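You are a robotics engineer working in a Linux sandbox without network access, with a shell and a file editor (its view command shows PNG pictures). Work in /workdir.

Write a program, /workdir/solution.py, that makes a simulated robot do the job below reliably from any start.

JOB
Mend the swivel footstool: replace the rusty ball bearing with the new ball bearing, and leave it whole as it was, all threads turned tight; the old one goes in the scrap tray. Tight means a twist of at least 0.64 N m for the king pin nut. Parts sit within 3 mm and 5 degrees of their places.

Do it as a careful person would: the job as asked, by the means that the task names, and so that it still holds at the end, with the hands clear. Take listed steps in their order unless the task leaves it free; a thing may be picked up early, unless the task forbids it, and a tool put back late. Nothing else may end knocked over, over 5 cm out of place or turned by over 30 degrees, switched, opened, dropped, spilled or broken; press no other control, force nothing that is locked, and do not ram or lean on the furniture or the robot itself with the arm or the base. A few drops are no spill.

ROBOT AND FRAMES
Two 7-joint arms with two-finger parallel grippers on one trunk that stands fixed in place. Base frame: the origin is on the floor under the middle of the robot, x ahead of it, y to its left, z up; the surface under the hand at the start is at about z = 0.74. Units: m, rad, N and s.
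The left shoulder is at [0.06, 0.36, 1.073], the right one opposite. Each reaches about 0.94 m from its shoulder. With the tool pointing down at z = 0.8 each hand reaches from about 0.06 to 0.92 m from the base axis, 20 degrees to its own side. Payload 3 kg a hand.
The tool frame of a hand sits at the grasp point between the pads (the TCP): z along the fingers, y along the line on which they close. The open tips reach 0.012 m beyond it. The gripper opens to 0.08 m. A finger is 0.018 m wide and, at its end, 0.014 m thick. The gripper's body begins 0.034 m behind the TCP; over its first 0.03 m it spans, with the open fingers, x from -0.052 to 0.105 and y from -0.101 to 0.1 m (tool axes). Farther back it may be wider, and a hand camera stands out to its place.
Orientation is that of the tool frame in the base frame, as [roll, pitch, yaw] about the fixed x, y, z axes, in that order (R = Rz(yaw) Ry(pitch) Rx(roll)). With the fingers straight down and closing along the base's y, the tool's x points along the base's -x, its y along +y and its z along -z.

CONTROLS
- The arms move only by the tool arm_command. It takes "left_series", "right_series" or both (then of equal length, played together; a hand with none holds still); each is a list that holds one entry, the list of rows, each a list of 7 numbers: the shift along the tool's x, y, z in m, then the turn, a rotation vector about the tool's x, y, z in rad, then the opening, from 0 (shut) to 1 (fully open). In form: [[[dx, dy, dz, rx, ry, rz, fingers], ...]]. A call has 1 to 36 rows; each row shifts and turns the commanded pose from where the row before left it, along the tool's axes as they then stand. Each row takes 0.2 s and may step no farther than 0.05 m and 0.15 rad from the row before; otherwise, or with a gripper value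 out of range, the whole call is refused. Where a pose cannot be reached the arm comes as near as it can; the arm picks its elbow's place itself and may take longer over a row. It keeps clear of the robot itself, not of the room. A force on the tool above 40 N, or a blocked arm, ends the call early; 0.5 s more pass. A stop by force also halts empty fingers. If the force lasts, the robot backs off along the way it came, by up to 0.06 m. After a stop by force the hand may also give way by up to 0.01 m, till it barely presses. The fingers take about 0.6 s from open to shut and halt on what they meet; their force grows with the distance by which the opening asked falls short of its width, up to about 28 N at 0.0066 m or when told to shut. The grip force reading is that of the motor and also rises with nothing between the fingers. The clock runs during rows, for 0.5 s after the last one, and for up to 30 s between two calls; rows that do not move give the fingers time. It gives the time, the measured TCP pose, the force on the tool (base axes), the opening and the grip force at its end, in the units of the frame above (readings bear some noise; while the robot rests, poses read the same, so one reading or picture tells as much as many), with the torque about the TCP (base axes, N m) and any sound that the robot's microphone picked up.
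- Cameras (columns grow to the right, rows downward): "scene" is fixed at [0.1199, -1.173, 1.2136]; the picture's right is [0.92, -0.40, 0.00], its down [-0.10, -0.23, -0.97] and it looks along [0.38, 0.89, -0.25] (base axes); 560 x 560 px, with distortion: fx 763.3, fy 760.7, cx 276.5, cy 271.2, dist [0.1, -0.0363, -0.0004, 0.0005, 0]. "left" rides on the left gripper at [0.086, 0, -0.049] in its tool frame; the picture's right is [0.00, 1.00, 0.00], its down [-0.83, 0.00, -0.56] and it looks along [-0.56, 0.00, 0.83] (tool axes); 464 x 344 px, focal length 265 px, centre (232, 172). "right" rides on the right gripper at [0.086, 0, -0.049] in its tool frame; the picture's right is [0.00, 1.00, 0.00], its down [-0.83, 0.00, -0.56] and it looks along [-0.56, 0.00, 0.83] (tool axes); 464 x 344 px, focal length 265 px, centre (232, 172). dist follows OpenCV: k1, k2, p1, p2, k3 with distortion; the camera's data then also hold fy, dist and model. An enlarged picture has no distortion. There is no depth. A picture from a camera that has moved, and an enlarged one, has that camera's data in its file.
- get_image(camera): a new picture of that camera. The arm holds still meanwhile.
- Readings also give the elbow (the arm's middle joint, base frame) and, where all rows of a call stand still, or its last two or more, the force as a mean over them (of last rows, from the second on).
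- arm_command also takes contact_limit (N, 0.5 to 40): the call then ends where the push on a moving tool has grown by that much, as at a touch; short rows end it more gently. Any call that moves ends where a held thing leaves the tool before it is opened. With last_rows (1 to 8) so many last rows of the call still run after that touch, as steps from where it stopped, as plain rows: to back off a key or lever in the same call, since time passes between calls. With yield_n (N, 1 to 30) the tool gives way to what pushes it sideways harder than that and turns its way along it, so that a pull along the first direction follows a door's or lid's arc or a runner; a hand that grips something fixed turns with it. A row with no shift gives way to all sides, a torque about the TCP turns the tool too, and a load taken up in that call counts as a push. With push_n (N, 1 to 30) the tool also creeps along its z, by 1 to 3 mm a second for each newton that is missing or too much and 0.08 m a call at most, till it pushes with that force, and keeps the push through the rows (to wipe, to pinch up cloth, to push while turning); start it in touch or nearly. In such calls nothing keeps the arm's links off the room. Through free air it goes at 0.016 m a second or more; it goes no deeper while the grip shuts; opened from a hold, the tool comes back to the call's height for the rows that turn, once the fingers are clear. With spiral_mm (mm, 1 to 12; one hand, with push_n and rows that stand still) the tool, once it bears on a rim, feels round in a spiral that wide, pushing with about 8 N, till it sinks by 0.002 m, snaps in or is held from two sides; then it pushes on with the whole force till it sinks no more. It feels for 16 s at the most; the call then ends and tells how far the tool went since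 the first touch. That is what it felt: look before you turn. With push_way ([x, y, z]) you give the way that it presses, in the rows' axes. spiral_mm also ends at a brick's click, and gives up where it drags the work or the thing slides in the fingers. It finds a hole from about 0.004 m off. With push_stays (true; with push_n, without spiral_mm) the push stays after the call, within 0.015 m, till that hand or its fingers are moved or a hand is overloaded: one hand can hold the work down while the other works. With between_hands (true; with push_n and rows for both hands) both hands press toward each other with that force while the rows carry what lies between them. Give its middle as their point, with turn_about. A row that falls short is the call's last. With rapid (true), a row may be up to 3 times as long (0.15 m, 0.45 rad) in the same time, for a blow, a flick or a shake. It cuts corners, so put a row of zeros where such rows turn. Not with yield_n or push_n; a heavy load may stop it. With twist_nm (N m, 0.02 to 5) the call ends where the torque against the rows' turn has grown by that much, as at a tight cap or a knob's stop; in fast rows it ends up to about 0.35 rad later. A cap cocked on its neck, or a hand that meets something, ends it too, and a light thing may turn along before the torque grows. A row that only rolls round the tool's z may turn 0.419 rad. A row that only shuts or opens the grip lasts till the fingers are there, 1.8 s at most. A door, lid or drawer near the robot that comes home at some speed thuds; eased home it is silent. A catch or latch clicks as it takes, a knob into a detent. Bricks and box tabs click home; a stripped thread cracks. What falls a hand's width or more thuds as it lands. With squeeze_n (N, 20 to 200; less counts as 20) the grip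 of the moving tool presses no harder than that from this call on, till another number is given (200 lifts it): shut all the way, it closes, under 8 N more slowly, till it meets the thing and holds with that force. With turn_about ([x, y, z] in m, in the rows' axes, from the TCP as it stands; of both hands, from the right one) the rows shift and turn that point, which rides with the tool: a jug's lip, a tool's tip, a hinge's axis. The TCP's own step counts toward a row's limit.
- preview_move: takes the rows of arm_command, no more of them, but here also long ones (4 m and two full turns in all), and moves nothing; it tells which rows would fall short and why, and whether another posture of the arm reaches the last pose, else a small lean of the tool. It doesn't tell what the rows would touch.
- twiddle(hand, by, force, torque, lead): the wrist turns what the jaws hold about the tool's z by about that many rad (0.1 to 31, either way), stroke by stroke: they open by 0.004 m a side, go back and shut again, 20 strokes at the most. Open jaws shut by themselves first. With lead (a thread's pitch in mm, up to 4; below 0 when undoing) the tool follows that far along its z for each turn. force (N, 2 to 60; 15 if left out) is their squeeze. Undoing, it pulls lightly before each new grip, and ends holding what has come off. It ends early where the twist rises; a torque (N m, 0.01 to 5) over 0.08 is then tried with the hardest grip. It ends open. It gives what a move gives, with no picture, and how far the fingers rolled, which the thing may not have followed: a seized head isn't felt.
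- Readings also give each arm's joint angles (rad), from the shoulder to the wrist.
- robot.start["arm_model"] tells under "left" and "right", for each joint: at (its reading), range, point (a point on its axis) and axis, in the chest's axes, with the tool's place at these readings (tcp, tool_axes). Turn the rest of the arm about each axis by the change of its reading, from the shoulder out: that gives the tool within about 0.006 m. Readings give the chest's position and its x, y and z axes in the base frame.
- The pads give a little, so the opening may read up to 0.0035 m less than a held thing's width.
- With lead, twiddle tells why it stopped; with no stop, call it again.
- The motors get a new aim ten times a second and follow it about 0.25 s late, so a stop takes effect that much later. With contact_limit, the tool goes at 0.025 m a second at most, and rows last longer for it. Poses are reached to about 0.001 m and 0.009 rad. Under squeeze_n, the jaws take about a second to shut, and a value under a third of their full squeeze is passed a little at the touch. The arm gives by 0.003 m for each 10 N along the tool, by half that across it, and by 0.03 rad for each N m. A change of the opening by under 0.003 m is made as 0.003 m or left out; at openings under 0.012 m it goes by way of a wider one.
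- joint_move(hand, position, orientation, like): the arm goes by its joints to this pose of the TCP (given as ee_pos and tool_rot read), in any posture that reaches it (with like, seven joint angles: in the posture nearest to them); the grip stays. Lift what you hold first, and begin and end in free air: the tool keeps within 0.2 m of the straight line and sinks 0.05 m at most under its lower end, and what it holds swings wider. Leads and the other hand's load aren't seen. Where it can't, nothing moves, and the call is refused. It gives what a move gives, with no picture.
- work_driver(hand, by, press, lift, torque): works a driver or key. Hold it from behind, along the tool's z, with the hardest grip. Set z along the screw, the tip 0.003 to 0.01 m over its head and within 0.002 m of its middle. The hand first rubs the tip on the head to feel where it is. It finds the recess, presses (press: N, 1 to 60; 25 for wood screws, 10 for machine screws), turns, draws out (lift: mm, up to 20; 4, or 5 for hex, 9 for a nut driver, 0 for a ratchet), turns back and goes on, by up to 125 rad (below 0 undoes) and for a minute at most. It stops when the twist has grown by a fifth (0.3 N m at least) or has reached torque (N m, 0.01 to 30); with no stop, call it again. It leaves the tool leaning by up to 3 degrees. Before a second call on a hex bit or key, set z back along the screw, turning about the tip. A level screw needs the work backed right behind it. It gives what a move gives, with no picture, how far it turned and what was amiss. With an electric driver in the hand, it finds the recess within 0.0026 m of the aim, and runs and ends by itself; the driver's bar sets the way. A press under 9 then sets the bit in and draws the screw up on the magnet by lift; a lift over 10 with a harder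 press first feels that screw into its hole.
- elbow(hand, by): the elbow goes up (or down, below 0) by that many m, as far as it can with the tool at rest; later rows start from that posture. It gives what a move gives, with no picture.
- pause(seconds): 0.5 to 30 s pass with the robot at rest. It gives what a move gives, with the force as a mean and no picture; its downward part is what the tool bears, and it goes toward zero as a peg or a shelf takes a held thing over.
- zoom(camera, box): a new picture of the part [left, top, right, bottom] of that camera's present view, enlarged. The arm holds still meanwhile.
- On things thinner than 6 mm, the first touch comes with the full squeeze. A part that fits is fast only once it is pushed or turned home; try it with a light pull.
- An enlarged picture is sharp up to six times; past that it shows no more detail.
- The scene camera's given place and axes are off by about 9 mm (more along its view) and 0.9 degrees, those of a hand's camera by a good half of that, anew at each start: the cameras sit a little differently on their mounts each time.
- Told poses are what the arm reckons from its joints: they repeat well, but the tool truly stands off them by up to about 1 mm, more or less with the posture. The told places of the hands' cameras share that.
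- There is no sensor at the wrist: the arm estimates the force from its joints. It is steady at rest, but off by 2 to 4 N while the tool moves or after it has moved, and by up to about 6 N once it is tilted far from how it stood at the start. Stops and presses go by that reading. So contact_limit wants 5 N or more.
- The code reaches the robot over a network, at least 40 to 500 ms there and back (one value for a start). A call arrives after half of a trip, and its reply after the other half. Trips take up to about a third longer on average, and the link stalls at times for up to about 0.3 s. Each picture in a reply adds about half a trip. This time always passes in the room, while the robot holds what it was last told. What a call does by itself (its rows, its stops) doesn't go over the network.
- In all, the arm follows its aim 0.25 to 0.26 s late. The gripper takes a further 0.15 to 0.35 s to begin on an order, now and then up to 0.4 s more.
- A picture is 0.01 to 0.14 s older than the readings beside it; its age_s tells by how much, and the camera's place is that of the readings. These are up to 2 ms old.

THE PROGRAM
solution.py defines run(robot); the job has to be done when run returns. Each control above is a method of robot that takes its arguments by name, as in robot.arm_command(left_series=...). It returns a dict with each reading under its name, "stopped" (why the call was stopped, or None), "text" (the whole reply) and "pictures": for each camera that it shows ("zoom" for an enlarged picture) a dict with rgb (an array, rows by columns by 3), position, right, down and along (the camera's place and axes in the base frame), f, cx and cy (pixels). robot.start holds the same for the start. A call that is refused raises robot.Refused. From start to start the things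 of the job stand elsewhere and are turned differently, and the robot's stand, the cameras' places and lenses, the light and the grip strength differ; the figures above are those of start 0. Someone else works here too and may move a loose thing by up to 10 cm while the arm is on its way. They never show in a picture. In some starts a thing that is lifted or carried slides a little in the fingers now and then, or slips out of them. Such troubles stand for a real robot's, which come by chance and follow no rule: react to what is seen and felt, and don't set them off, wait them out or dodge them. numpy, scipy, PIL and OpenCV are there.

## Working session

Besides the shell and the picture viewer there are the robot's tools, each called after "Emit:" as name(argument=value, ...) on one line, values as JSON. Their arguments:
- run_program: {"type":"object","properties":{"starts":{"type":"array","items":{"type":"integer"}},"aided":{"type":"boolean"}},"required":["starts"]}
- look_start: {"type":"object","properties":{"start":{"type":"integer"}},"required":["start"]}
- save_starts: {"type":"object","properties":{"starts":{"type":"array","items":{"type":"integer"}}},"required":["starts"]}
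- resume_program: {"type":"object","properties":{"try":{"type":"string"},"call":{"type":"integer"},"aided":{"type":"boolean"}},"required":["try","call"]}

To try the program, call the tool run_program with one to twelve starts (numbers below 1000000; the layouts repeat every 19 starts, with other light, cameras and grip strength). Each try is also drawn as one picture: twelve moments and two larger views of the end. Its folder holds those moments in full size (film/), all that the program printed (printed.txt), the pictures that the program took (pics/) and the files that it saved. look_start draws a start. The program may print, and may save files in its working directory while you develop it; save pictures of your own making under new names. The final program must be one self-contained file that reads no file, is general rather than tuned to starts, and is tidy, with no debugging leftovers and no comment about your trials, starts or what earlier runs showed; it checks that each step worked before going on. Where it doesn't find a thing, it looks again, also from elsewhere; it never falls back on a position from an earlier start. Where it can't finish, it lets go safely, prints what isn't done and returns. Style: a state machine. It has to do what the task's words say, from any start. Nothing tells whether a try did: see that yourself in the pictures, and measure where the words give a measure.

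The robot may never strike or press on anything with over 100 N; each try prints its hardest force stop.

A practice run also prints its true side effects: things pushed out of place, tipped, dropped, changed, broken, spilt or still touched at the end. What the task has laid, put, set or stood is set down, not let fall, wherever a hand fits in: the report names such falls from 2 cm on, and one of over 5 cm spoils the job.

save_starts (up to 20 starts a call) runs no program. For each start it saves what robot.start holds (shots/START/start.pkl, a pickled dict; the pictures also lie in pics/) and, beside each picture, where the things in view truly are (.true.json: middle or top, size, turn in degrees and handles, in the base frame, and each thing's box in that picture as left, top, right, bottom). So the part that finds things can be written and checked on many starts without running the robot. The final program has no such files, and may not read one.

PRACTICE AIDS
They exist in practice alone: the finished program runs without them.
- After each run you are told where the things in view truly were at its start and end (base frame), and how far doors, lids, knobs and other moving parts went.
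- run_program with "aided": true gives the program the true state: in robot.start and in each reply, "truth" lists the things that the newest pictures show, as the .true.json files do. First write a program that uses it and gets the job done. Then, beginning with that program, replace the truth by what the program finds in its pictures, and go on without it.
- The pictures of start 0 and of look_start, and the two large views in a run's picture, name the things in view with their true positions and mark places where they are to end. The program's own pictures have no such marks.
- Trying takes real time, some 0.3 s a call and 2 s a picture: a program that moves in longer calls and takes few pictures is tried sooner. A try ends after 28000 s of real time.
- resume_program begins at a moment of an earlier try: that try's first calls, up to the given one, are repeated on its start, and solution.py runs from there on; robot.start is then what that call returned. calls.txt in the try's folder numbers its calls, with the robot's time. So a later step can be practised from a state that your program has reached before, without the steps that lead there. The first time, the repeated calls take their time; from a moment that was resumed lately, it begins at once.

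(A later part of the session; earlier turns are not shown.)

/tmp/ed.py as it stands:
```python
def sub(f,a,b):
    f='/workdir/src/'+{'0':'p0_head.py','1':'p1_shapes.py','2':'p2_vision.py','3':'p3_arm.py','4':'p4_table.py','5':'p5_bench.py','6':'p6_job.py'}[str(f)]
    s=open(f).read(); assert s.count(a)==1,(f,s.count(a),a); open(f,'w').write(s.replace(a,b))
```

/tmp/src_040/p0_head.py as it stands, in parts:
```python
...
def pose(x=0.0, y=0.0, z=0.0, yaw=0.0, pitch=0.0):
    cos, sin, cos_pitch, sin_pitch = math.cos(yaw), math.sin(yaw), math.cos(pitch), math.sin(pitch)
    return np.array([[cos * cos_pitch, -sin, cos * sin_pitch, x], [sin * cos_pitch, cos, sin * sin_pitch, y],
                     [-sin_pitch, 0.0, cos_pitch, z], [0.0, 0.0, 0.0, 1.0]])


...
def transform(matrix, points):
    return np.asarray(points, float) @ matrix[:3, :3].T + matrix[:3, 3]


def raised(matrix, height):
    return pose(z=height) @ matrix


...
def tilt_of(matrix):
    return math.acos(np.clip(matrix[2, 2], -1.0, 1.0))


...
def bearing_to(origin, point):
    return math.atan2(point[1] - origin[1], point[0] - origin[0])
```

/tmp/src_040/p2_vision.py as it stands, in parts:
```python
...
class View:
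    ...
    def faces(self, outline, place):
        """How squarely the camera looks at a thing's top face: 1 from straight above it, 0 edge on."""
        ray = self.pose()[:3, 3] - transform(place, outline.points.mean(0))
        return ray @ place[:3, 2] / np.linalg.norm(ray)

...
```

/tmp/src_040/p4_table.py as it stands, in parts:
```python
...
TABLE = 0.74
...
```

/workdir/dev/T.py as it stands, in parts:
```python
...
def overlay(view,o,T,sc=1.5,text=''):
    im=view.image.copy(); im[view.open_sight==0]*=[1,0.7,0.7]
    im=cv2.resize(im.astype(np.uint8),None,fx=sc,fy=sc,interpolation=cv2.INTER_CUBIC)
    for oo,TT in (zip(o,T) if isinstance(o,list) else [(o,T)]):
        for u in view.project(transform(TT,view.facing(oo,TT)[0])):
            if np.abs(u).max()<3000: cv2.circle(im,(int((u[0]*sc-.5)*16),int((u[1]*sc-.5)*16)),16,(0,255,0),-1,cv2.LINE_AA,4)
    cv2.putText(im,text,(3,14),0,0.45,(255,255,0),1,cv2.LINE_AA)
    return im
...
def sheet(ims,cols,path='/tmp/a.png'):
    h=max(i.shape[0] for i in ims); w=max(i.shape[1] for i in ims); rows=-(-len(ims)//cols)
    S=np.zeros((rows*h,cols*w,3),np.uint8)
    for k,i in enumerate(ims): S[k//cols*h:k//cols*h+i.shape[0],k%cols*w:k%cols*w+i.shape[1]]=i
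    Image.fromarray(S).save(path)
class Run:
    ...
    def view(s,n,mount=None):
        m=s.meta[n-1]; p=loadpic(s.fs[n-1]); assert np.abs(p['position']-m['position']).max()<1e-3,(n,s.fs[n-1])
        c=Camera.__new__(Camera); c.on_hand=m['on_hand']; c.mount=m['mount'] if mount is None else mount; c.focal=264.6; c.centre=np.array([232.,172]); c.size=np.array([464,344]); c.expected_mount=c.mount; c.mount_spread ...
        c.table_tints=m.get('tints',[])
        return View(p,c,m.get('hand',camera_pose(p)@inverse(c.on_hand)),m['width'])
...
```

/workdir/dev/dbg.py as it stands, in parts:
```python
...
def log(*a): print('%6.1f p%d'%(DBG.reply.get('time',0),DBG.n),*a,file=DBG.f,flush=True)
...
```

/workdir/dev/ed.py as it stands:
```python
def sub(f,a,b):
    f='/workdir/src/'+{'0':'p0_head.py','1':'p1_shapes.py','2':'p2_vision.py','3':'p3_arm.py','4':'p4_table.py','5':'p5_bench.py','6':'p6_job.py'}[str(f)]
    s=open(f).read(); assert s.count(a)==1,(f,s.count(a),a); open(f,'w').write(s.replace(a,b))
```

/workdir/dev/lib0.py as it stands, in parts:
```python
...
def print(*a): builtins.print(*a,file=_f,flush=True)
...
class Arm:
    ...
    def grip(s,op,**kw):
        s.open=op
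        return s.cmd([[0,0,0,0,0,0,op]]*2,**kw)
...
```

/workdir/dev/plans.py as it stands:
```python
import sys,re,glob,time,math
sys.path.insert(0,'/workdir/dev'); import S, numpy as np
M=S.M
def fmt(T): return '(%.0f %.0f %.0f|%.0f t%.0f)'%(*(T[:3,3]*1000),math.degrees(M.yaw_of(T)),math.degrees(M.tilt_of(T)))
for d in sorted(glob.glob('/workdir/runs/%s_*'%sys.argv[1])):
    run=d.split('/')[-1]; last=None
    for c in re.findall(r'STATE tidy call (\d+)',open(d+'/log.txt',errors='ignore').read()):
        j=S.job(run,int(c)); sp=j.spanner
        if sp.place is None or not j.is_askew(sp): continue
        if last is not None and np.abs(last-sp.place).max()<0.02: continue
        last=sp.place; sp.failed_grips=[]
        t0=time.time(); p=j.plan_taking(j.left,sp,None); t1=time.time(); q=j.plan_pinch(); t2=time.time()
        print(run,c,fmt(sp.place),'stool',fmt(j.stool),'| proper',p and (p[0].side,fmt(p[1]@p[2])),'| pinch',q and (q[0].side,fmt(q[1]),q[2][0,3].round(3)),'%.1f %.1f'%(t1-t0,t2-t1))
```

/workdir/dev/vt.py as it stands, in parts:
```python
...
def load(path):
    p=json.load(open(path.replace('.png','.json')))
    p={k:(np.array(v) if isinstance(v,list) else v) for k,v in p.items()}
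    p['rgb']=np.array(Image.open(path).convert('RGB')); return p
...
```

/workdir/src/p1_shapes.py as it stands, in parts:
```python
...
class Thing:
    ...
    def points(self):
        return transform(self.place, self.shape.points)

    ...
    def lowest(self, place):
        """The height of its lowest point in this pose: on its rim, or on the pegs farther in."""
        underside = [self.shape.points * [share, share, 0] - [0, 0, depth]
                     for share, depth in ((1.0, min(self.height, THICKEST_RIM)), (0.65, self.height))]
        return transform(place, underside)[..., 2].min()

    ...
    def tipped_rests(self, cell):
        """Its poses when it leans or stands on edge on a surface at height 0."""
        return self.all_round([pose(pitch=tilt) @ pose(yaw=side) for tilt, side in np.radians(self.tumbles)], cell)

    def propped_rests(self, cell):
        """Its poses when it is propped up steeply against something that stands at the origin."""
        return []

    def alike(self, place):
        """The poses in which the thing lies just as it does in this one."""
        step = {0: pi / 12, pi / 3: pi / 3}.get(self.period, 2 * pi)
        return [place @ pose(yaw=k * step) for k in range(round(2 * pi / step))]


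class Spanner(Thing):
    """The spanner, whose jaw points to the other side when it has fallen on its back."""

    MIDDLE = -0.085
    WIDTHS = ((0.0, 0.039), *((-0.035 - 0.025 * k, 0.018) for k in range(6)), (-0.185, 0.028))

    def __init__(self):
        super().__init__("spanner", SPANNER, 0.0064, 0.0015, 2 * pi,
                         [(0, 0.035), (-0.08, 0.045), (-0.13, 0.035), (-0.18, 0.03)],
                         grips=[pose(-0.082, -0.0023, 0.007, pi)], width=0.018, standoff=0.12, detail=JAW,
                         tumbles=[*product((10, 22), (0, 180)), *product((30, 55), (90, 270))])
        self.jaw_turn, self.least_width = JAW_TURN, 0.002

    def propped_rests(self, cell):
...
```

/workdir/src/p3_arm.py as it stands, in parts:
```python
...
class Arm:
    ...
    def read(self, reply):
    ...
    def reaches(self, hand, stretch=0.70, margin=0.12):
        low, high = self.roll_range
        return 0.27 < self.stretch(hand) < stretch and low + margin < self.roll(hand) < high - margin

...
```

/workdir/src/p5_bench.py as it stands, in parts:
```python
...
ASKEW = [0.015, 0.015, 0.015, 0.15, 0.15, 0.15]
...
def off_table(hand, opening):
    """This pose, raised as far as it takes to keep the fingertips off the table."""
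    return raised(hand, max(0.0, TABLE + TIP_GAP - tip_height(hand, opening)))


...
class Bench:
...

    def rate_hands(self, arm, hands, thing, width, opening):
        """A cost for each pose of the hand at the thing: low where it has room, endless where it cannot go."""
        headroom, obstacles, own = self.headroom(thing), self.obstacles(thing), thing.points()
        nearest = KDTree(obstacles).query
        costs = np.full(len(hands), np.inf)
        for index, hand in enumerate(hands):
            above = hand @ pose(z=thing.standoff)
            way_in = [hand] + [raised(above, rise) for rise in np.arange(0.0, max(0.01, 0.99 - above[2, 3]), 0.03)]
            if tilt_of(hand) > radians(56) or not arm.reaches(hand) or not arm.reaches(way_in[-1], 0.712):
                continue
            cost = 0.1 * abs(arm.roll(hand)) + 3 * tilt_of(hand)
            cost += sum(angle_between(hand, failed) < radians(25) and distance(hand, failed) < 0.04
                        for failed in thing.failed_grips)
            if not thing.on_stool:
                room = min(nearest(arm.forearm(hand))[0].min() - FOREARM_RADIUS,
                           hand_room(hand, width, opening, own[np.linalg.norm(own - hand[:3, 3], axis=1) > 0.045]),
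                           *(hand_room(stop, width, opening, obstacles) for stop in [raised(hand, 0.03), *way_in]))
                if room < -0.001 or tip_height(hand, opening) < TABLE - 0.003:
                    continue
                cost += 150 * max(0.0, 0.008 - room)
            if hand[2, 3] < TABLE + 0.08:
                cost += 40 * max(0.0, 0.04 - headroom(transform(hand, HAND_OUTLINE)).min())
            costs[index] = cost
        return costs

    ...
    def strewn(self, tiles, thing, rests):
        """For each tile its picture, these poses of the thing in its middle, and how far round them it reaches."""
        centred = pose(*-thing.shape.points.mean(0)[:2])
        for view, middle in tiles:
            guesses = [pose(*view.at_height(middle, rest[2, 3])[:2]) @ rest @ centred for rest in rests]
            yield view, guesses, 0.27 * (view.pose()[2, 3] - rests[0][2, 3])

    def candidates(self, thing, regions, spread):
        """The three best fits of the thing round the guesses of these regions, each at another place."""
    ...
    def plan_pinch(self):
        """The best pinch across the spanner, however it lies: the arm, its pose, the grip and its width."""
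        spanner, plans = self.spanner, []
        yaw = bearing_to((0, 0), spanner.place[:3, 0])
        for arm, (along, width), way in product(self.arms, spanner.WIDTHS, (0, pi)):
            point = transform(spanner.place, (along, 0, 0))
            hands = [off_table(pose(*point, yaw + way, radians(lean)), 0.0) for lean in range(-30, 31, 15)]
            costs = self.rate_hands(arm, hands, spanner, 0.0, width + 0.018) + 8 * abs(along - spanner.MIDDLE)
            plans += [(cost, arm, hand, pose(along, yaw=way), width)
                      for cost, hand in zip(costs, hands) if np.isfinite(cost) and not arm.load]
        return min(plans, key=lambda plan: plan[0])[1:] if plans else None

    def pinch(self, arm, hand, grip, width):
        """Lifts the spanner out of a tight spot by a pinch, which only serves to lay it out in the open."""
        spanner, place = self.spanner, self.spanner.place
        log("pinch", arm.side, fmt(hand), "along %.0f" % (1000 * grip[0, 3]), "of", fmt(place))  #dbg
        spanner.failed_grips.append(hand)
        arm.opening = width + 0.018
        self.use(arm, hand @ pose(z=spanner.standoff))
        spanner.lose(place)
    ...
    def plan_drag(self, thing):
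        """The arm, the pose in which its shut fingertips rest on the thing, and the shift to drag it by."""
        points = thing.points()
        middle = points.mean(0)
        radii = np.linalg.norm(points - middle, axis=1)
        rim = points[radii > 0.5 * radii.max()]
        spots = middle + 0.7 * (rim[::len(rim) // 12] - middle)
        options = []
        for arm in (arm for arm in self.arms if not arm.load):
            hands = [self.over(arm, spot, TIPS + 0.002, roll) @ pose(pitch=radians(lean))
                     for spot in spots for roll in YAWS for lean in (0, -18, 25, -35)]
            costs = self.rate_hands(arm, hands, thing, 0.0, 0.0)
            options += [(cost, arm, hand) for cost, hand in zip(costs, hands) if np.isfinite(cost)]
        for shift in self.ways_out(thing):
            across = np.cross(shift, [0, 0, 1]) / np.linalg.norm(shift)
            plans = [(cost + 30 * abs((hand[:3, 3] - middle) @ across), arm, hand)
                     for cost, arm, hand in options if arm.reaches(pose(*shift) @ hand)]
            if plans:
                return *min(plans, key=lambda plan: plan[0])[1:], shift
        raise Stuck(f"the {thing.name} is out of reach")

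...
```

View /tmp/a.png

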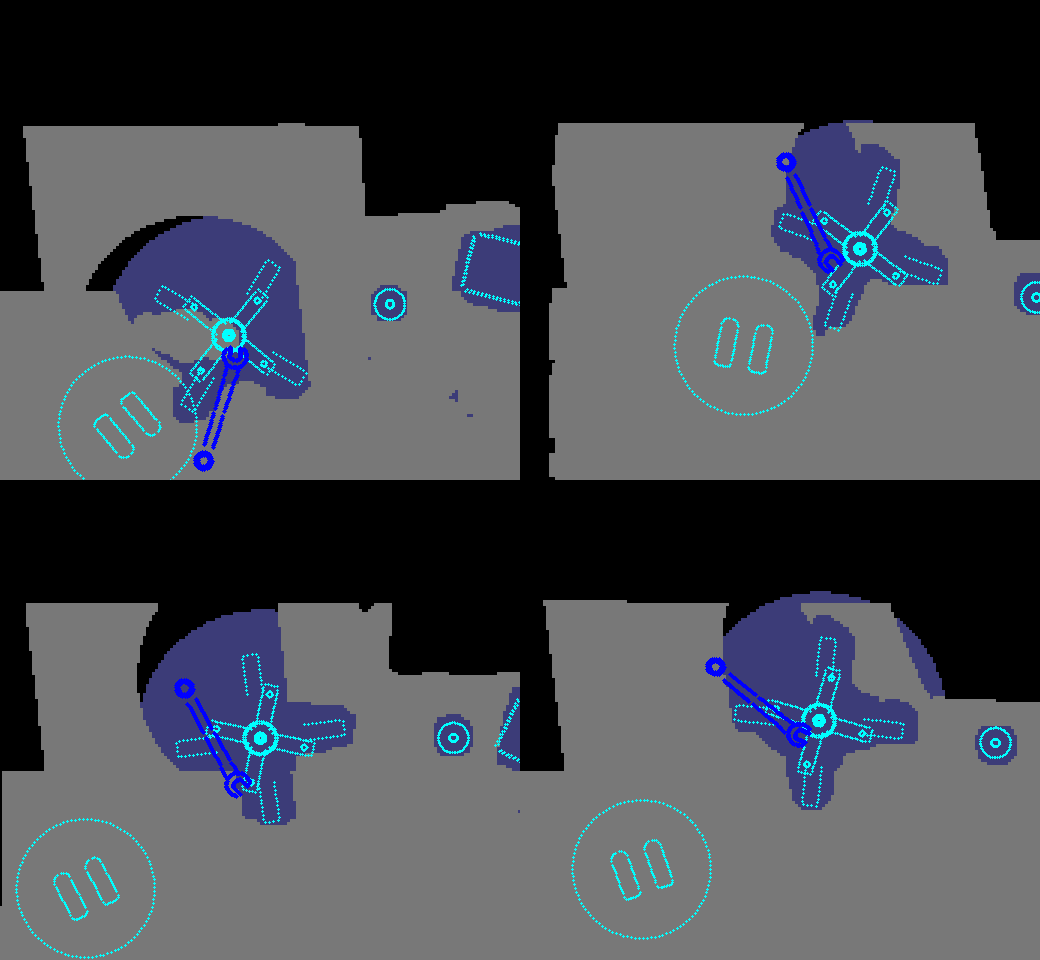

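```bash
cd /workdir && cat > /tmp/e3.py <<'EOF'
exec(open('dev/ed.py').read())
sub(1,'''    WIDTHS = ((0.0, 0.039), *((-0.035 - 0.025 * k, 0.018) for k in range(6)), (-0.185, 0.028))
''','')
sub(1,'''        return []

    def hold_at''','''        return []

    def width_at(self, along):
        """What the fingers span when they close across it this far from the jaw."""
        return np.ptp(self.shape.points[np.abs(self.shape.points[:, 0] - along) < 0.011, 1])

    def hold_at''')
sub(5,'''        """The best pinch across the spanner, however it lies: the arm, its pose, the grip and its width."""
        spanner, plans = self.spanner, []
        yaw = bearing_to((0, 0), spanner.place[:3, 0])
        for arm, (along, width), way in product(self.arms, spanner.WIDTHS, (0, pi)):
            point = transform(spanner.place, (along, 0, 0))
            hands = [off_table(pose(*point, yaw + way, radians(lean)), 0.0) for lean in range(-30, 31, 15)]
            costs = self.rate_hands(arm, hands, spanner, 0.0, width + 0.018) + 8 * abs(along - spanner.MIDDLE)
            plans += [(cost, arm, hand, pose(along, yaw=way), width)
                      for cost, hand in zip(costs, hands) if np.isfinite(cost) and not arm.load]
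        return min(plans, key=lambda plan: plan[0])[1:] if plans else None

    def pinch(self, arm, hand, grip, width):
        """Lifts the spanner out of a tight spot by a pinch, which only serves to lay it out in the open."""
        spanner, place = self.spanner, self.spanner.place
        log("pinch", arm.side, fmt(hand), "along %.0f" % (1000 * grip[0, 3]), "of", fmt(place))  #dbg
        spanner.failed_grips.append(hand)
        arm.opening = width + 0.018
''','''        """The best pinch across the spanner, however it lies: the arm, its pose, and the grip that this amounts to."""
        spanner, plans = self.spanner, []
        yaw = bearing_to((0, 0), spanner.place[:3, 0])
        for arm, along, way in product(self.arms, np.linspace(0.008, -0.192, 21), (0, pi)):
            point = transform(spanner.place, (along, 0, 0))
            hands = [off_table(pose(*point, yaw + way, radians(lean)) @ pose(z=shallow), 0.0)
                     for lean in range(-32, 33, 8) for shallow in (0.0, 0.006)]
            costs = self.rate_hands(arm, hands, spanner, 0.0, spanner.width_at(along) + 0.014, 0.712)
            plans += [(cost + 8 * abs(along - spanner.MIDDLE), arm, hand, pose(along, yaw=way))
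                      for cost, hand in zip(costs, hands) if np.isfinite(cost) and not arm.load]
        return min(plans, key=lambda plan: plan[0])[1:] if plans else None

    def pinch(self, arm, hand, grip):
        """Lifts the spanner out of a tight spot by a pinch, which only serves to lay it out in the open."""
        spanner, place, width = self.spanner, self.spanner.place, self.spanner.width_at(grip[0, 3])
        log("pinch", arm.side, fmt(hand), "along %.0f" % (1000 * grip[0, 3]), "of", fmt(place))  #dbg
        spanner.failed_grips.append(hand)
        arm.opening = width + 0.014
''')
sub(5,'''    def rate_hands(self, arm, hands, thing, width, opening):''','''    def rate_hands(self, arm, hands, thing, width, opening, stretch=0.7):''')
sub(5,'''            if tilt_of(hand) > radians(56) or not arm.reaches(hand) or not arm.reaches(way_in[-1], 0.712):
                continue
''','''            if not (tilt_of(hand) < radians(56) and arm.reaches(hand, stretch)
                    and arm.reaches(way_in[-1], stretch + 0.012)):
                continue
''')
sub(5,'''            costs = self.rate_hands(arm, hands, thing, 0.0, 0.0)
''','''            costs = self.rate_hands(arm, hands, thing, 0.0, 0.0, 0.712)
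''')
sub(5,'''if arm.reaches(pose(*shift) @ hand)]''','''if arm.reaches(pose(*shift) @ hand, 0.712)]''')
EOF
python3 /tmp/e3.py && python3 dev/plans.py 040 | awk '!(($1=="040_start5"||$1=="040_start4") && NR%3)' | sed 's/np.float64//'
```

```text
040_start14 216 (693 196 763|-97 t61) stool (685 154 884|-62 t0) | proper None | pinch ('left', '(708 337 761|-96 t0)', (-0.142)) 0.0 1.4
040_start14 235 (713 261 751|-94 t1) stool (685 154 884|-62 t0) | proper ('left', '(721 343 757|86 t1)') | pinch ('left', '(719 343 754|-94 t0)', (-0.082)) 0.0 1.5
040_start14 287 (647 228 776|-152 t14) stool (685 153 884|-62 t0) | proper None | pinch ('left', '(797 306 754|-153 t0)', (-0.172)) 0.0 1.3
040_start18 159 (797 274 877|-121 t43) stool (799 235 884|-6 t0) | proper None | pinch ('left', '(795 269 888|64 t0)', (0.008)) 0.0 0.9
040_start18 237 (775 265 792|-131 t22) stool (799 235 884|-6 t0) | proper None | pinch ('left', '(868 380 766|-129 t8)', (-0.152)) 0.0 0.9
040_start18 313 (787 254 753|-126 t12) stool (799 235 884|-6 t0) | proper None | pinch None 0.0 0.9
040_start18 335 (777 271 788|-135 t25) stool (799 235 884|-6 t0) | proper None | pinch None 0.0 0.9
040_start18 352 (776 273 787|-136 t19) stool (799 235 884|-6 t0) | proper None | pinch None 0.0 0.9
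040_start18 373 (778 275 793|-130 t24) stool (799 235 884|-6 t0) | proper None | pinch ('left', '(870 377 769|-132 t8)', (-0.142)) 0.0 0.9
040_start2 170 (780 205 879|-136 t42) stool (785 167 885|-20 t0) | proper None | pinch ('left', '(776 200 890|47 t0)', (0.008)) 0.0 0.9
040_start2 186 (764 214 786|-157 t19) stool (785 167 885|-20 t0) | proper None | pinch None 0.0 0.9
040_start23 175 (711 199 882|155 t49) stool (677 190 885|-86 t0) | proper None | pinch ('left', '(705 200 894|-15 t0)', (0.008)) 0.0 0.9
040_start23 212 (707 163 756|173 t48) stool (677 190 885|-86 t0) | proper None | pinch ('left', '(847 148 758|174 t8)', (-0.142)) 0.0 1.0
040_start27 179 (590 264 775|-87 t11) stool (589 231 884|-42 t0) | proper None | pinch ('left', '(584 415 754|-88 t0)', (-0.152)) 0.0 1.4
040_start27 251 (546 244 883|-149 t2) stool (589 230 884|-42 t0) | proper ('left', '(616 288 888|31 t2)') | pinch ('left', '(669 316 880|31 t0)', (-0.142)) 0.0 1.1
040_start29 151 (632 366 896|-104 t51) stool (641 352 885|-121 t0) | proper None | pinch ('left', '(632 361 908|83 t0)', (0.008)) 0.0 1.2
040_start29 176 (620 334 900|-23 t51) stool (641 352 885|-121 t0) | proper None | pinch ('left', '(619 334 904|-17 t0)', (-0.002)) 0.0 1.0
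040_start29 189 (608 341 774|-18 t10) stool (641 352 885|-121 t0) | proper None | pinch None 0.0 1.1
040_start34 202 (803 322 863|-101 t42) stool (797 282 885|12 t0) | proper None | pinch ('left', '(807 390 820|-93 t16)', (-0.082)) 0.0 1.1
040_start34 216 (793 335 780|-101 t20) stool (797 282 885|12 t0) | proper None | pinch ('left', '(808 434 763|-99 t0)', (-0.102)) 0.0 1.2
040_start34 239 (792 329 777|-96 t24) stool (797 282 885|12 t0) | proper None | pinch ('left', '(803 489 755|-94 t0)', (-0.162)) 0.0 1.3
040_start34 269 (781 325 786|-72 t49) stool (797 282 885|12 t0) | proper None | pinch ('left', '(740 428 771|-68 t0)', (-0.112)) 0.0 1.2
040_start34 342 (797 293 904|-106 t58) stool (797 282 885|12 t0) | proper None | pinch ('left', '(797 294 909|-91 t0)', (-0.002)) 0.0 1.1
040_start34 363 (754 330 783|-129 t13) stool (797 282 885|12 t0) | proper None | pinch ('left', '(848 447 761|-129 t0)', (-0.152)) 0.0 1.4
040_start4 249 (731 188 780|163 t22) stool (677 190 885|-85 t0) | proper None | pinch ('left', '(847 157 765|165 t8)', (-0.122)) 0.0 0.8
040_start4 426 (731 189 777|163 t28) stool (677 190 885|-85 t0) | proper None | pinch ('left', '(847 158 765|165 t8)', (-0.122)) 0.0 0.9
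040_start4 538 (731 188 774|163 t20) stool (677 190 885|-85 t0) | proper None | pinch ('left', '(847 156 766|165 t8)', (-0.122)) 0.0 0.9
040_start4 637 (722 188 780|157 t10) stool (673 190 885|-85 t0) | proper None | pinch ('left', '(842 138 766|158 t8)', (-0.132)) 0.0 0.9
040_start4 774 (648 225 901|-141 t49) stool (673 190 885|-85 t0) | proper None | pinch ('left', '(649 226 906|40 t0)', (-0.002)) 0.0 1.1
040_start4 855 (661 216 893|-134 t47) stool (674 189 885|-85 t0) | proper None | pinch ('left', '(657 212 905|49 t0)', (0.008)) 0.0 1.1
040_start5 155 (759 319 895|-125 t49) stool (770 299 885|-83 t0) | proper None | pinch ('left', '(756 314 907|57 t0)', (0.008)) 0.0 1.0
040_start5 208 (691 336 770|-151 t3) stool (770 299 885|-83 t0) | proper None | pinch ('left', '(851 423 771|-151 t0)', (-0.182)) 0.0 1.1
040_start5 260 (691 337 775|-151 t2) stool (770 299 885|-83 t0) | proper None | pinch ('left', '(850 425 771|-151 t0)', (-0.182)) 0.0 1.9
040_start5 330 (691 336 774|-150 t3) stool (770 299 885|-83 t0) | proper None | pinch ('left', '(848 428 771|-150 t0)', (-0.182)) 0.0 1.1
040_start5 400 (690 340 774|-152 t4) stool (770 299 885|-83 t0) | proper None | pinch ('left', '(842 421 762|-152 t0)', (-0.172)) 0.0 1.1
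040_start5 472 (692 338 774|-149 t4) stool (770 299 885|-83 t0) | proper None | pinch ('left', '(847 433 771|-149 t0)', (-0.182)) 0.0 1.1
040_start5 541 (689 344 774|-152 t3) stool (770 299 885|-83 t0) | proper None | pinch ('left', '(850 429 771|-152 t0)', (-0.182)) 0.0 1.1
040_start5 688 (691 341 772|-149 t0) stool (770 299 885|-83 t0) | proper None | pinch ('left', '(847 435 772|-149 t0)', (-0.182)) 0.0 1.1
040_start5 753 (691 341 769|-148 t1) stool (770 299 885|-83 t0) | proper None | pinch ('left', '(847 436 771|-149 t0)', (-0.182)) 0.0 1.1
040_start54 183 (621 341 893|-103 t52) stool (634 317 885|-49 t0) | proper None | pinch ('left', '(621 336 905|-92 t0)', (0.008)) 0.0 1.1
040_start54 207 (621 341 892|-101 t51) stool (634 317 885|-49 t0) | proper None | pinch ('left', '(621 336 904|-92 t0)', (0.008)) 0.0 1.1
040_start54 231 (626 337 862|-76 t52) stool (634 317 885|-49 t0) | proper None | pinch ('left', '(624 427 799|-89 t16)', (-0.112)) 0.0 1.1
040_start54 287 (646 363 759|-88 t57) stool (634 317 885|-49 t0) | proper None | pinch ('left', '(643 435 759|-87 t0)', (-0.072)) 0.0 1.3
040_start54 336 (645 364 763|-87 t56) stool (634 317 885|-49 t0) | proper None | pinch ('left', '(642 436 762|-88 t0)', (-0.072)) 0.0 1.3
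040_start54 557 (645 364 761|-87 t58) stool (634 317 885|-49 t0) | proper None | pinch ('left', '(642 436 759|-88 t0)', (-0.072)) 0.0 1.3
040_start54 609 (643 364 766|-88 t52) stool (634 317 885|-49 t0) | proper None | pinch ('left', '(642 436 762|-89 t0)', (-0.072)) 0.0 1.3
040_start54 649 (654 364 776|-79 t8) stool (634 317 885|-49 t0) | proper None | pinch ('left', '(638 444 770|-79 t0)', (-0.082)) 0.0 1.3
040_start7 154 (615 190 775|175 t8) stool (585 172 885|-20 t0) | proper None | pinch ('left', '(764 175 754|174 t0)', (-0.152)) 0.1 1.5
040_start8 176 (588 237 914|-99 t60) stool (589 230 885|-43 t0) | proper None | pinch ('left', '(588 244 910|-88 t0)', (-0.012)) 0.0 1.2
040_start8 215 (587 243 901|-99 t54) stool (589 230 885|-43 t0) | proper None | pinch ('left', '(587 244 906|-89 t0)', (-0.002)) 0.0 1.2
040_start8 240 (715 459 743|9 t1) stool (589 230 885|-43 t0) | proper None | pinch ('left', '(673 452 754|9 t0)', (-0.042)) 0.0 1.3
040_start8 290 (539 338 750|175 t11) stool (589 230 885|-43 t0) | proper None | pinch ('left', '(728 322 780|175 t0)', (-0.192)) 0.0 1.6
```

```bash
cd /workdir && cat > /tmp/e4.py <<'EOF'
exec(open('dev/ed.py').read())
sub(5,'''        for arm, along, way in product(self.arms, np.linspace(0.008, -0.192, 21), (0, pi)):
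            point = transform(spanner.place, (along, 0, 0))
            hands = [off_table(pose(*point, yaw + way, radians(lean)) @ pose(z=shallow), 0.0)
                     for lean in range(-32, 33, 8) for shallow in (0.0, 0.006)]
            costs = self.rate_hands(arm, hands, spanner, 0.0, spanner.width_at(along) + 0.014, 0.712)
            plans += [(cost + 8 * abs(along - spanner.MIDDLE), arm, hand, pose(along, yaw=way))
                      for cost, hand in zip(costs, hands) if np.isfinite(cost) and not arm.load]
''','''        for arm, along, way, shallow in product(self.arms, np.linspace(0.006, -0.194, 21), (0, pi), (0.0, 0.006)):
            point = transform(spanner.place, (along, 0, 0))
            hands = [off_table(pose(*point, yaw + way, radians(lean)) @ pose(z=shallow), 0.0)
                     for lean in range(-32, 33, 8)]
            costs = self.rate_hands(arm, hands, spanner, 0.0, spanner.width_at(along) + 0.014, 0.712)
            costs += 100 * (shallow + max(0.0, along)) + 8 * abs(along - spanner.MIDDLE)
            plans += [(cost, arm, hand, pose(along, yaw=way))
                      for cost, hand in zip(costs, hands) if np.isfinite(cost) and not arm.load]
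''')
EOF
python3 /tmp/e4.py; cat > dev/edge.py <<'EOF'
import sys
exec(open('/workdir/dev/T.py').read())
sys.path.insert(0,'/workdir/dev'); import S
def lastjob(run):
    cs=sorted(int(f.split('_')[-1][:-4]) for f in glob.glob('/workdir/runs/'+run+'/state_*.pkl'))
    return S.job(run,cs[-1])
class A:
    def __init__(s,v): s.camera=v.camera; s.v=v
    def look(s): return s.v
ims=[]
for a in sys.argv[1:]:
    run,ns=a.split(':'); r=Run('/workdir/runs/'+run); j=lastjob(run); sp=Spanner(); sp.tumbles=[(88,90),(88,270)]
    for n in map(int,ns.split(',')):
        v=r.view(n); t0=time.time()
        tiles=list(j.tiles(A(v),sp))
        rests=[raised(x,TABLE) for x in sp.tipped_rests(2.5*sp.cell)]
        fits=j.candidates(sp,j.strewn(tiles,sp,rests),ASKEW)
        tr=[t for t in r.meta[n-1]['truth'] if t['name']=='spanner']
        print(run,n,'%.1fs'%(time.time()-t0),[(np.round(1000*np.array(t['centre'])),t['yaw'],t['tilt']) for t in tr],'eye',np.round(1000*v.pose()[:3,3]))
        for f in fits[:3]: print('    ',fmt(f.place@pose(-0.092,0,-0.002)),'q%.2f'%f.quality,'low %.0f'%(1000*(sp.lowest(f.place)-TABLE)),'faces %.2f'%v.faces(sp.shape,f.place))
        ims.append(overlay(v,sp.shape,fits[0].place if fits else pose(z=5),1.0,run[4:]+' %d q%.2f'%(n,fits[0].quality if fits else 0)))
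sheet(ims,4)
EOF
python3 dev/edge.py 040_start23:83,89,97,100,105,110 040_start7:59,64,67,72,76,79
```

```text
040_start23 83 2.3s [(array([797., 157., 757.]), 173.0, 90)] eye [ 637.   68. 1127.]
     (865.9 -65.6 769.6 | -94.6° tilt 101.2) q0.48 low 1 faces 0.33
     (762.5 171.7 738.2 | -2.0° tilt 87.2) q0.37 low -49 faces 0.38
040_start23 89 1.5s [(array([797., 157., 757.]), 173.0, 90)] eye [ 779.  110. 1126.]
     (647.0 65.9 692.8 | 117.5° tilt 85.7) q0.37 low -124 faces 0.33
040_start23 97 1.5s [(array([797., 157., 757.]), 173.0, 90)] eye [ 548.  185. 1127.]
     (712.2 219.2 757.6 | -83.1° tilt 96.1) q0.36 low -11 faces 0.30
     (674.8 50.3 720.2 | 80.3° tilt 78.9) q0.36 low -64 faces 0.40
040_start23 100 1.2s [(array([797., 157., 757.]), 173.0, 90)] eye [ 786.  259. 1126.]
     (447.1 352.0 778.1 | 29.6° tilt 101.8) q0.41 low 1 faces 0.44
     (679.8 310.9 752.1 | -88.3° tilt 86.9) q0.38 low -4 faces 0.31
040_start23 105 1.5s [(array([797., 157., 757.]), 173.0, 90)] eye [ 628.  309. 1126.]
040_start23 110 1.8s [(array([797., 157., 757.]), 173.0, 90)] eye [ 596.  131. 1127.]
040_start7 59 1.2s [(array([663., 286., 756.]), 108.0, 90)] eye [ 653.  283. 1128.]
040_start7 64 1.3s [(array([663., 286., 756.]), 108.0, 90)] eye [ 504.  274. 1128.]
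     (661.1 274.2 763.0 | 107.5° tilt 88.5) q0.50 low 6 faces 0.40
     (588.9 222.9 757.8 | 64.8° tilt 85.8) q0.45 low -7 faces 0.32
     (628.2 159.3 756.7 | -129.7° tilt 94.6) q0.39 low -16 faces 0.33
040_start7 67 1.1s [(array([663., 286., 756.]), 108.0, 90)] eye [ 712.  146. 1127.]
040_start7 72 1.3s [(array([663., 286., 756.]), 108.0, 90)] eye [ 462.  131. 1128.]
040_start7 76 1.1s [(array([663., 286., 756.]), 108.0, 90)] eye [ 591.  295. 1129.]
040_start7 79 1.7s [(array([663., 286., 756.]), 108.0, 90)] eye [ 452.  296. 1128.]
     (665.9 167.6 761.7 | -137.3° tilt 105.8) q0.47 low -5 faces 0.30
     (649.9 309.4 764.1 | -73.1° tilt 87.4) q0.42 low 4 faces 0.50
     (582.3 229.0 760.3 | -114.6° tilt 91.1) q0.42 low -12 faces 0.34
```

View /tmp/a.png

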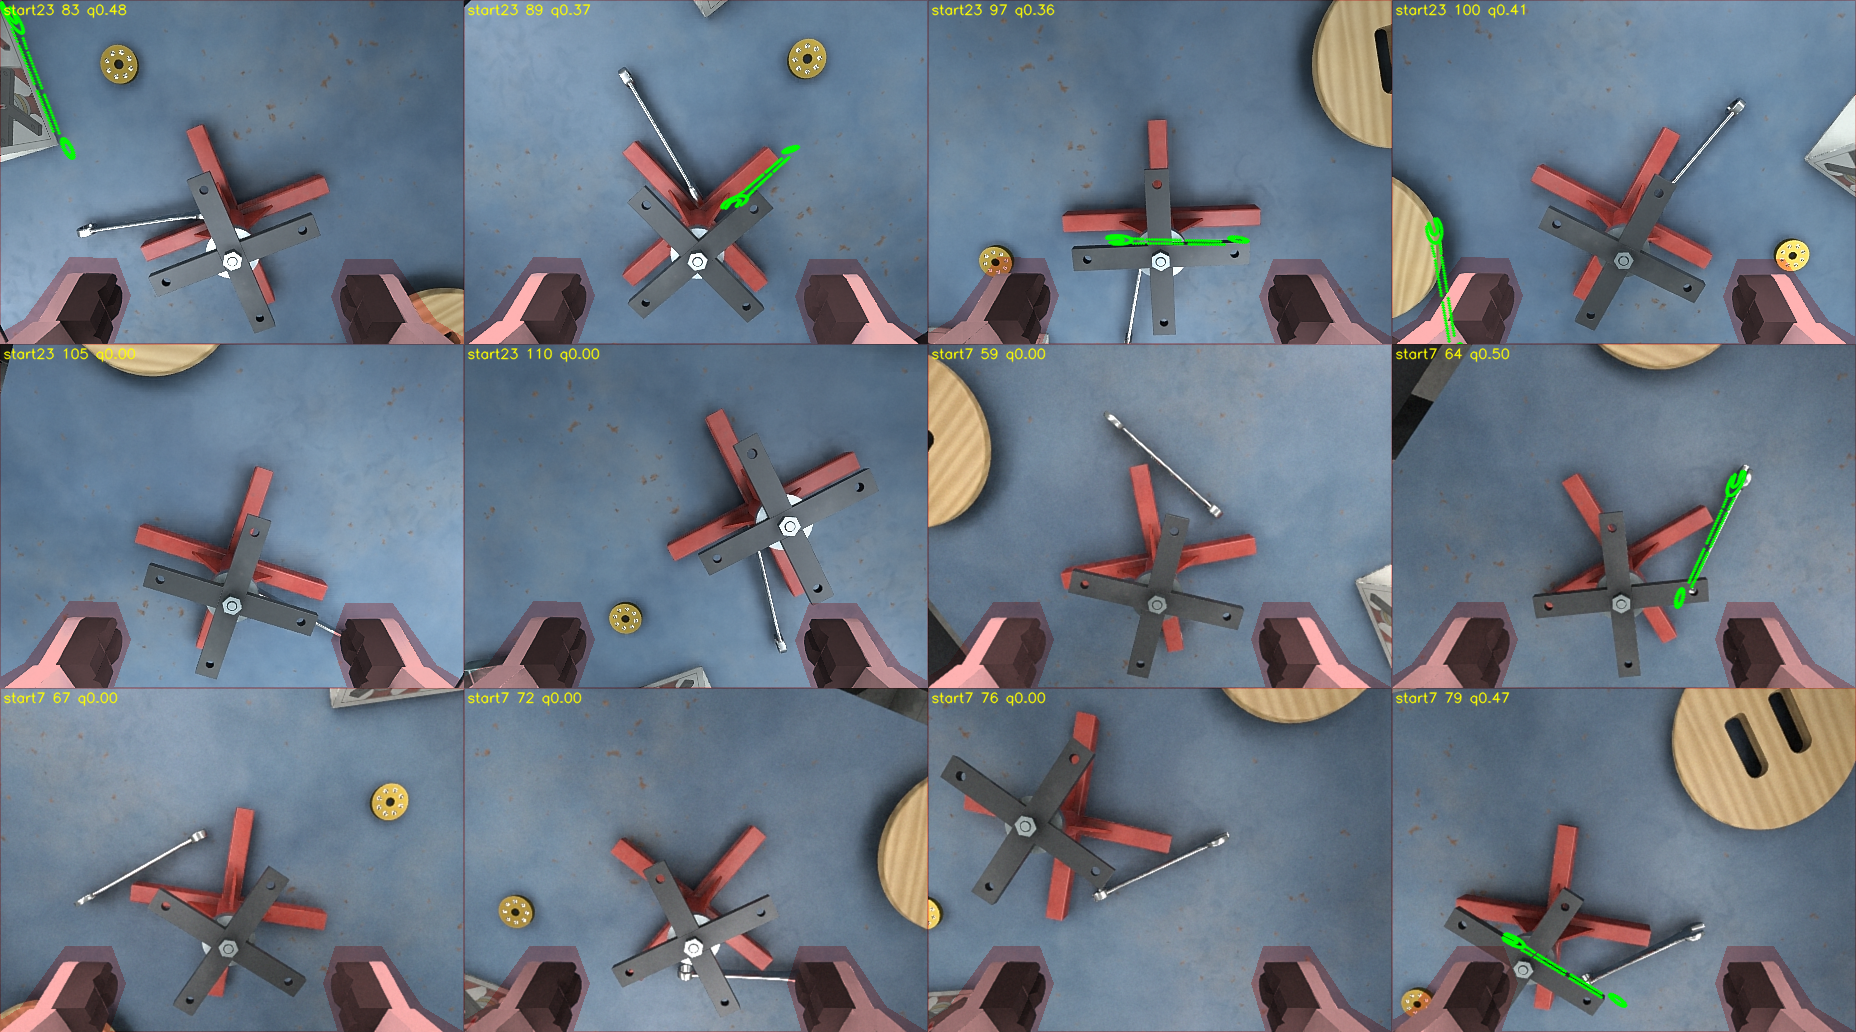

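```bash
cd /workdir && cat > /tmp/find_edge.py <<'EOF'
import glob,pickle,numpy as np,collections
out=collections.defaultdict(list)
for f in sorted(glob.glob('/workdir/runs/0[23456789]*/meta.pkl')):
    try: meta=pickle.load(open(f,'rb'))
    except Exception: continue
    for m in meta:
        for t in m['truth']:
            if t['name']=='spanner' and 'centre' in t and 70<t.get('tilt',0)<110 and t['centre'][2]<0.79 and m['f']<300:
                out[f.split('/')[-2],tuple(np.round(100*np.array(t['centre'])).astype(int).tolist())].append(m['n'])
for k,v in out.items(): print(k,v)
EOF
python3 /tmp/find_edge.py; grep -a -l "edgewise" runs/*/log.txt
```

```text
('032_start20', (43, 1, 76)) [108, 113, 118, 123, 128, 133, 138, 153, 158, 173, 183, 188]
('040_start18', (84, 34, 77)) [144, 148, 152, 158, 165, 168, 175, 179, 183, 189, 207, 221]
('040_start23', (80, 16, 76)) [65, 72, 76, 82, 83, 89, 97, 100, 105, 110, 114, 118, 121, 125, 135, 151, 156, 168]
('040_start7', (66, 29, 76)) [59, 64, 67, 72, 76, 79, 85, 90, 94, 99, 106, 119, 125, 135, 140]
```

```bash
cd /workdir && cat > dev/ridge.py <<'EOF'
import sys
exec(open('/workdir/dev/T.py').read())
SETS={'032_start20':[108,113,118,123,128,133,138,153,158,173,183,188],'040_start18':[144,148,152,158,165,168,175,179,183,189,207,221],'040_start23':[65,72,76,82,83,89,97,100,105,110,114,118,121,125,135,151,156,168],'040_start7':[59,64,67,72,76,79,85,90,94,99,106,119,125,135,140]}
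ims=[]
for run,ns in SETS.items():
    r=Run('/workdir/runs/'+run)
    for n in ns[:int(sys.argv[1])]:
        v=r.view(n)
        g=v.image.min(2)
        th=cv2.morphologyEx(g,cv2.MORPH_TOPHAT,cv2.getStructuringElement(cv2.MORPH_ELLIPSE,(13,13)))
        m=((th>35)&(v.open_sight>0)).astype(np.uint8)
        m=cv2.morphologyEx(m,cv2.MORPH_CLOSE,np.ones((3,3)))
        im=v.image.astype(np.uint8).copy(); im[m>0]=(255,255,0)
        cv2.putText(im,run+' %d'%n,(3,14),0,0.45,(255,255,0),1,cv2.LINE_AA)
        ims.append(im)
sheet(ims,4)
EOF
python3 dev/ridge.py 4
```

```text
(no output)
```

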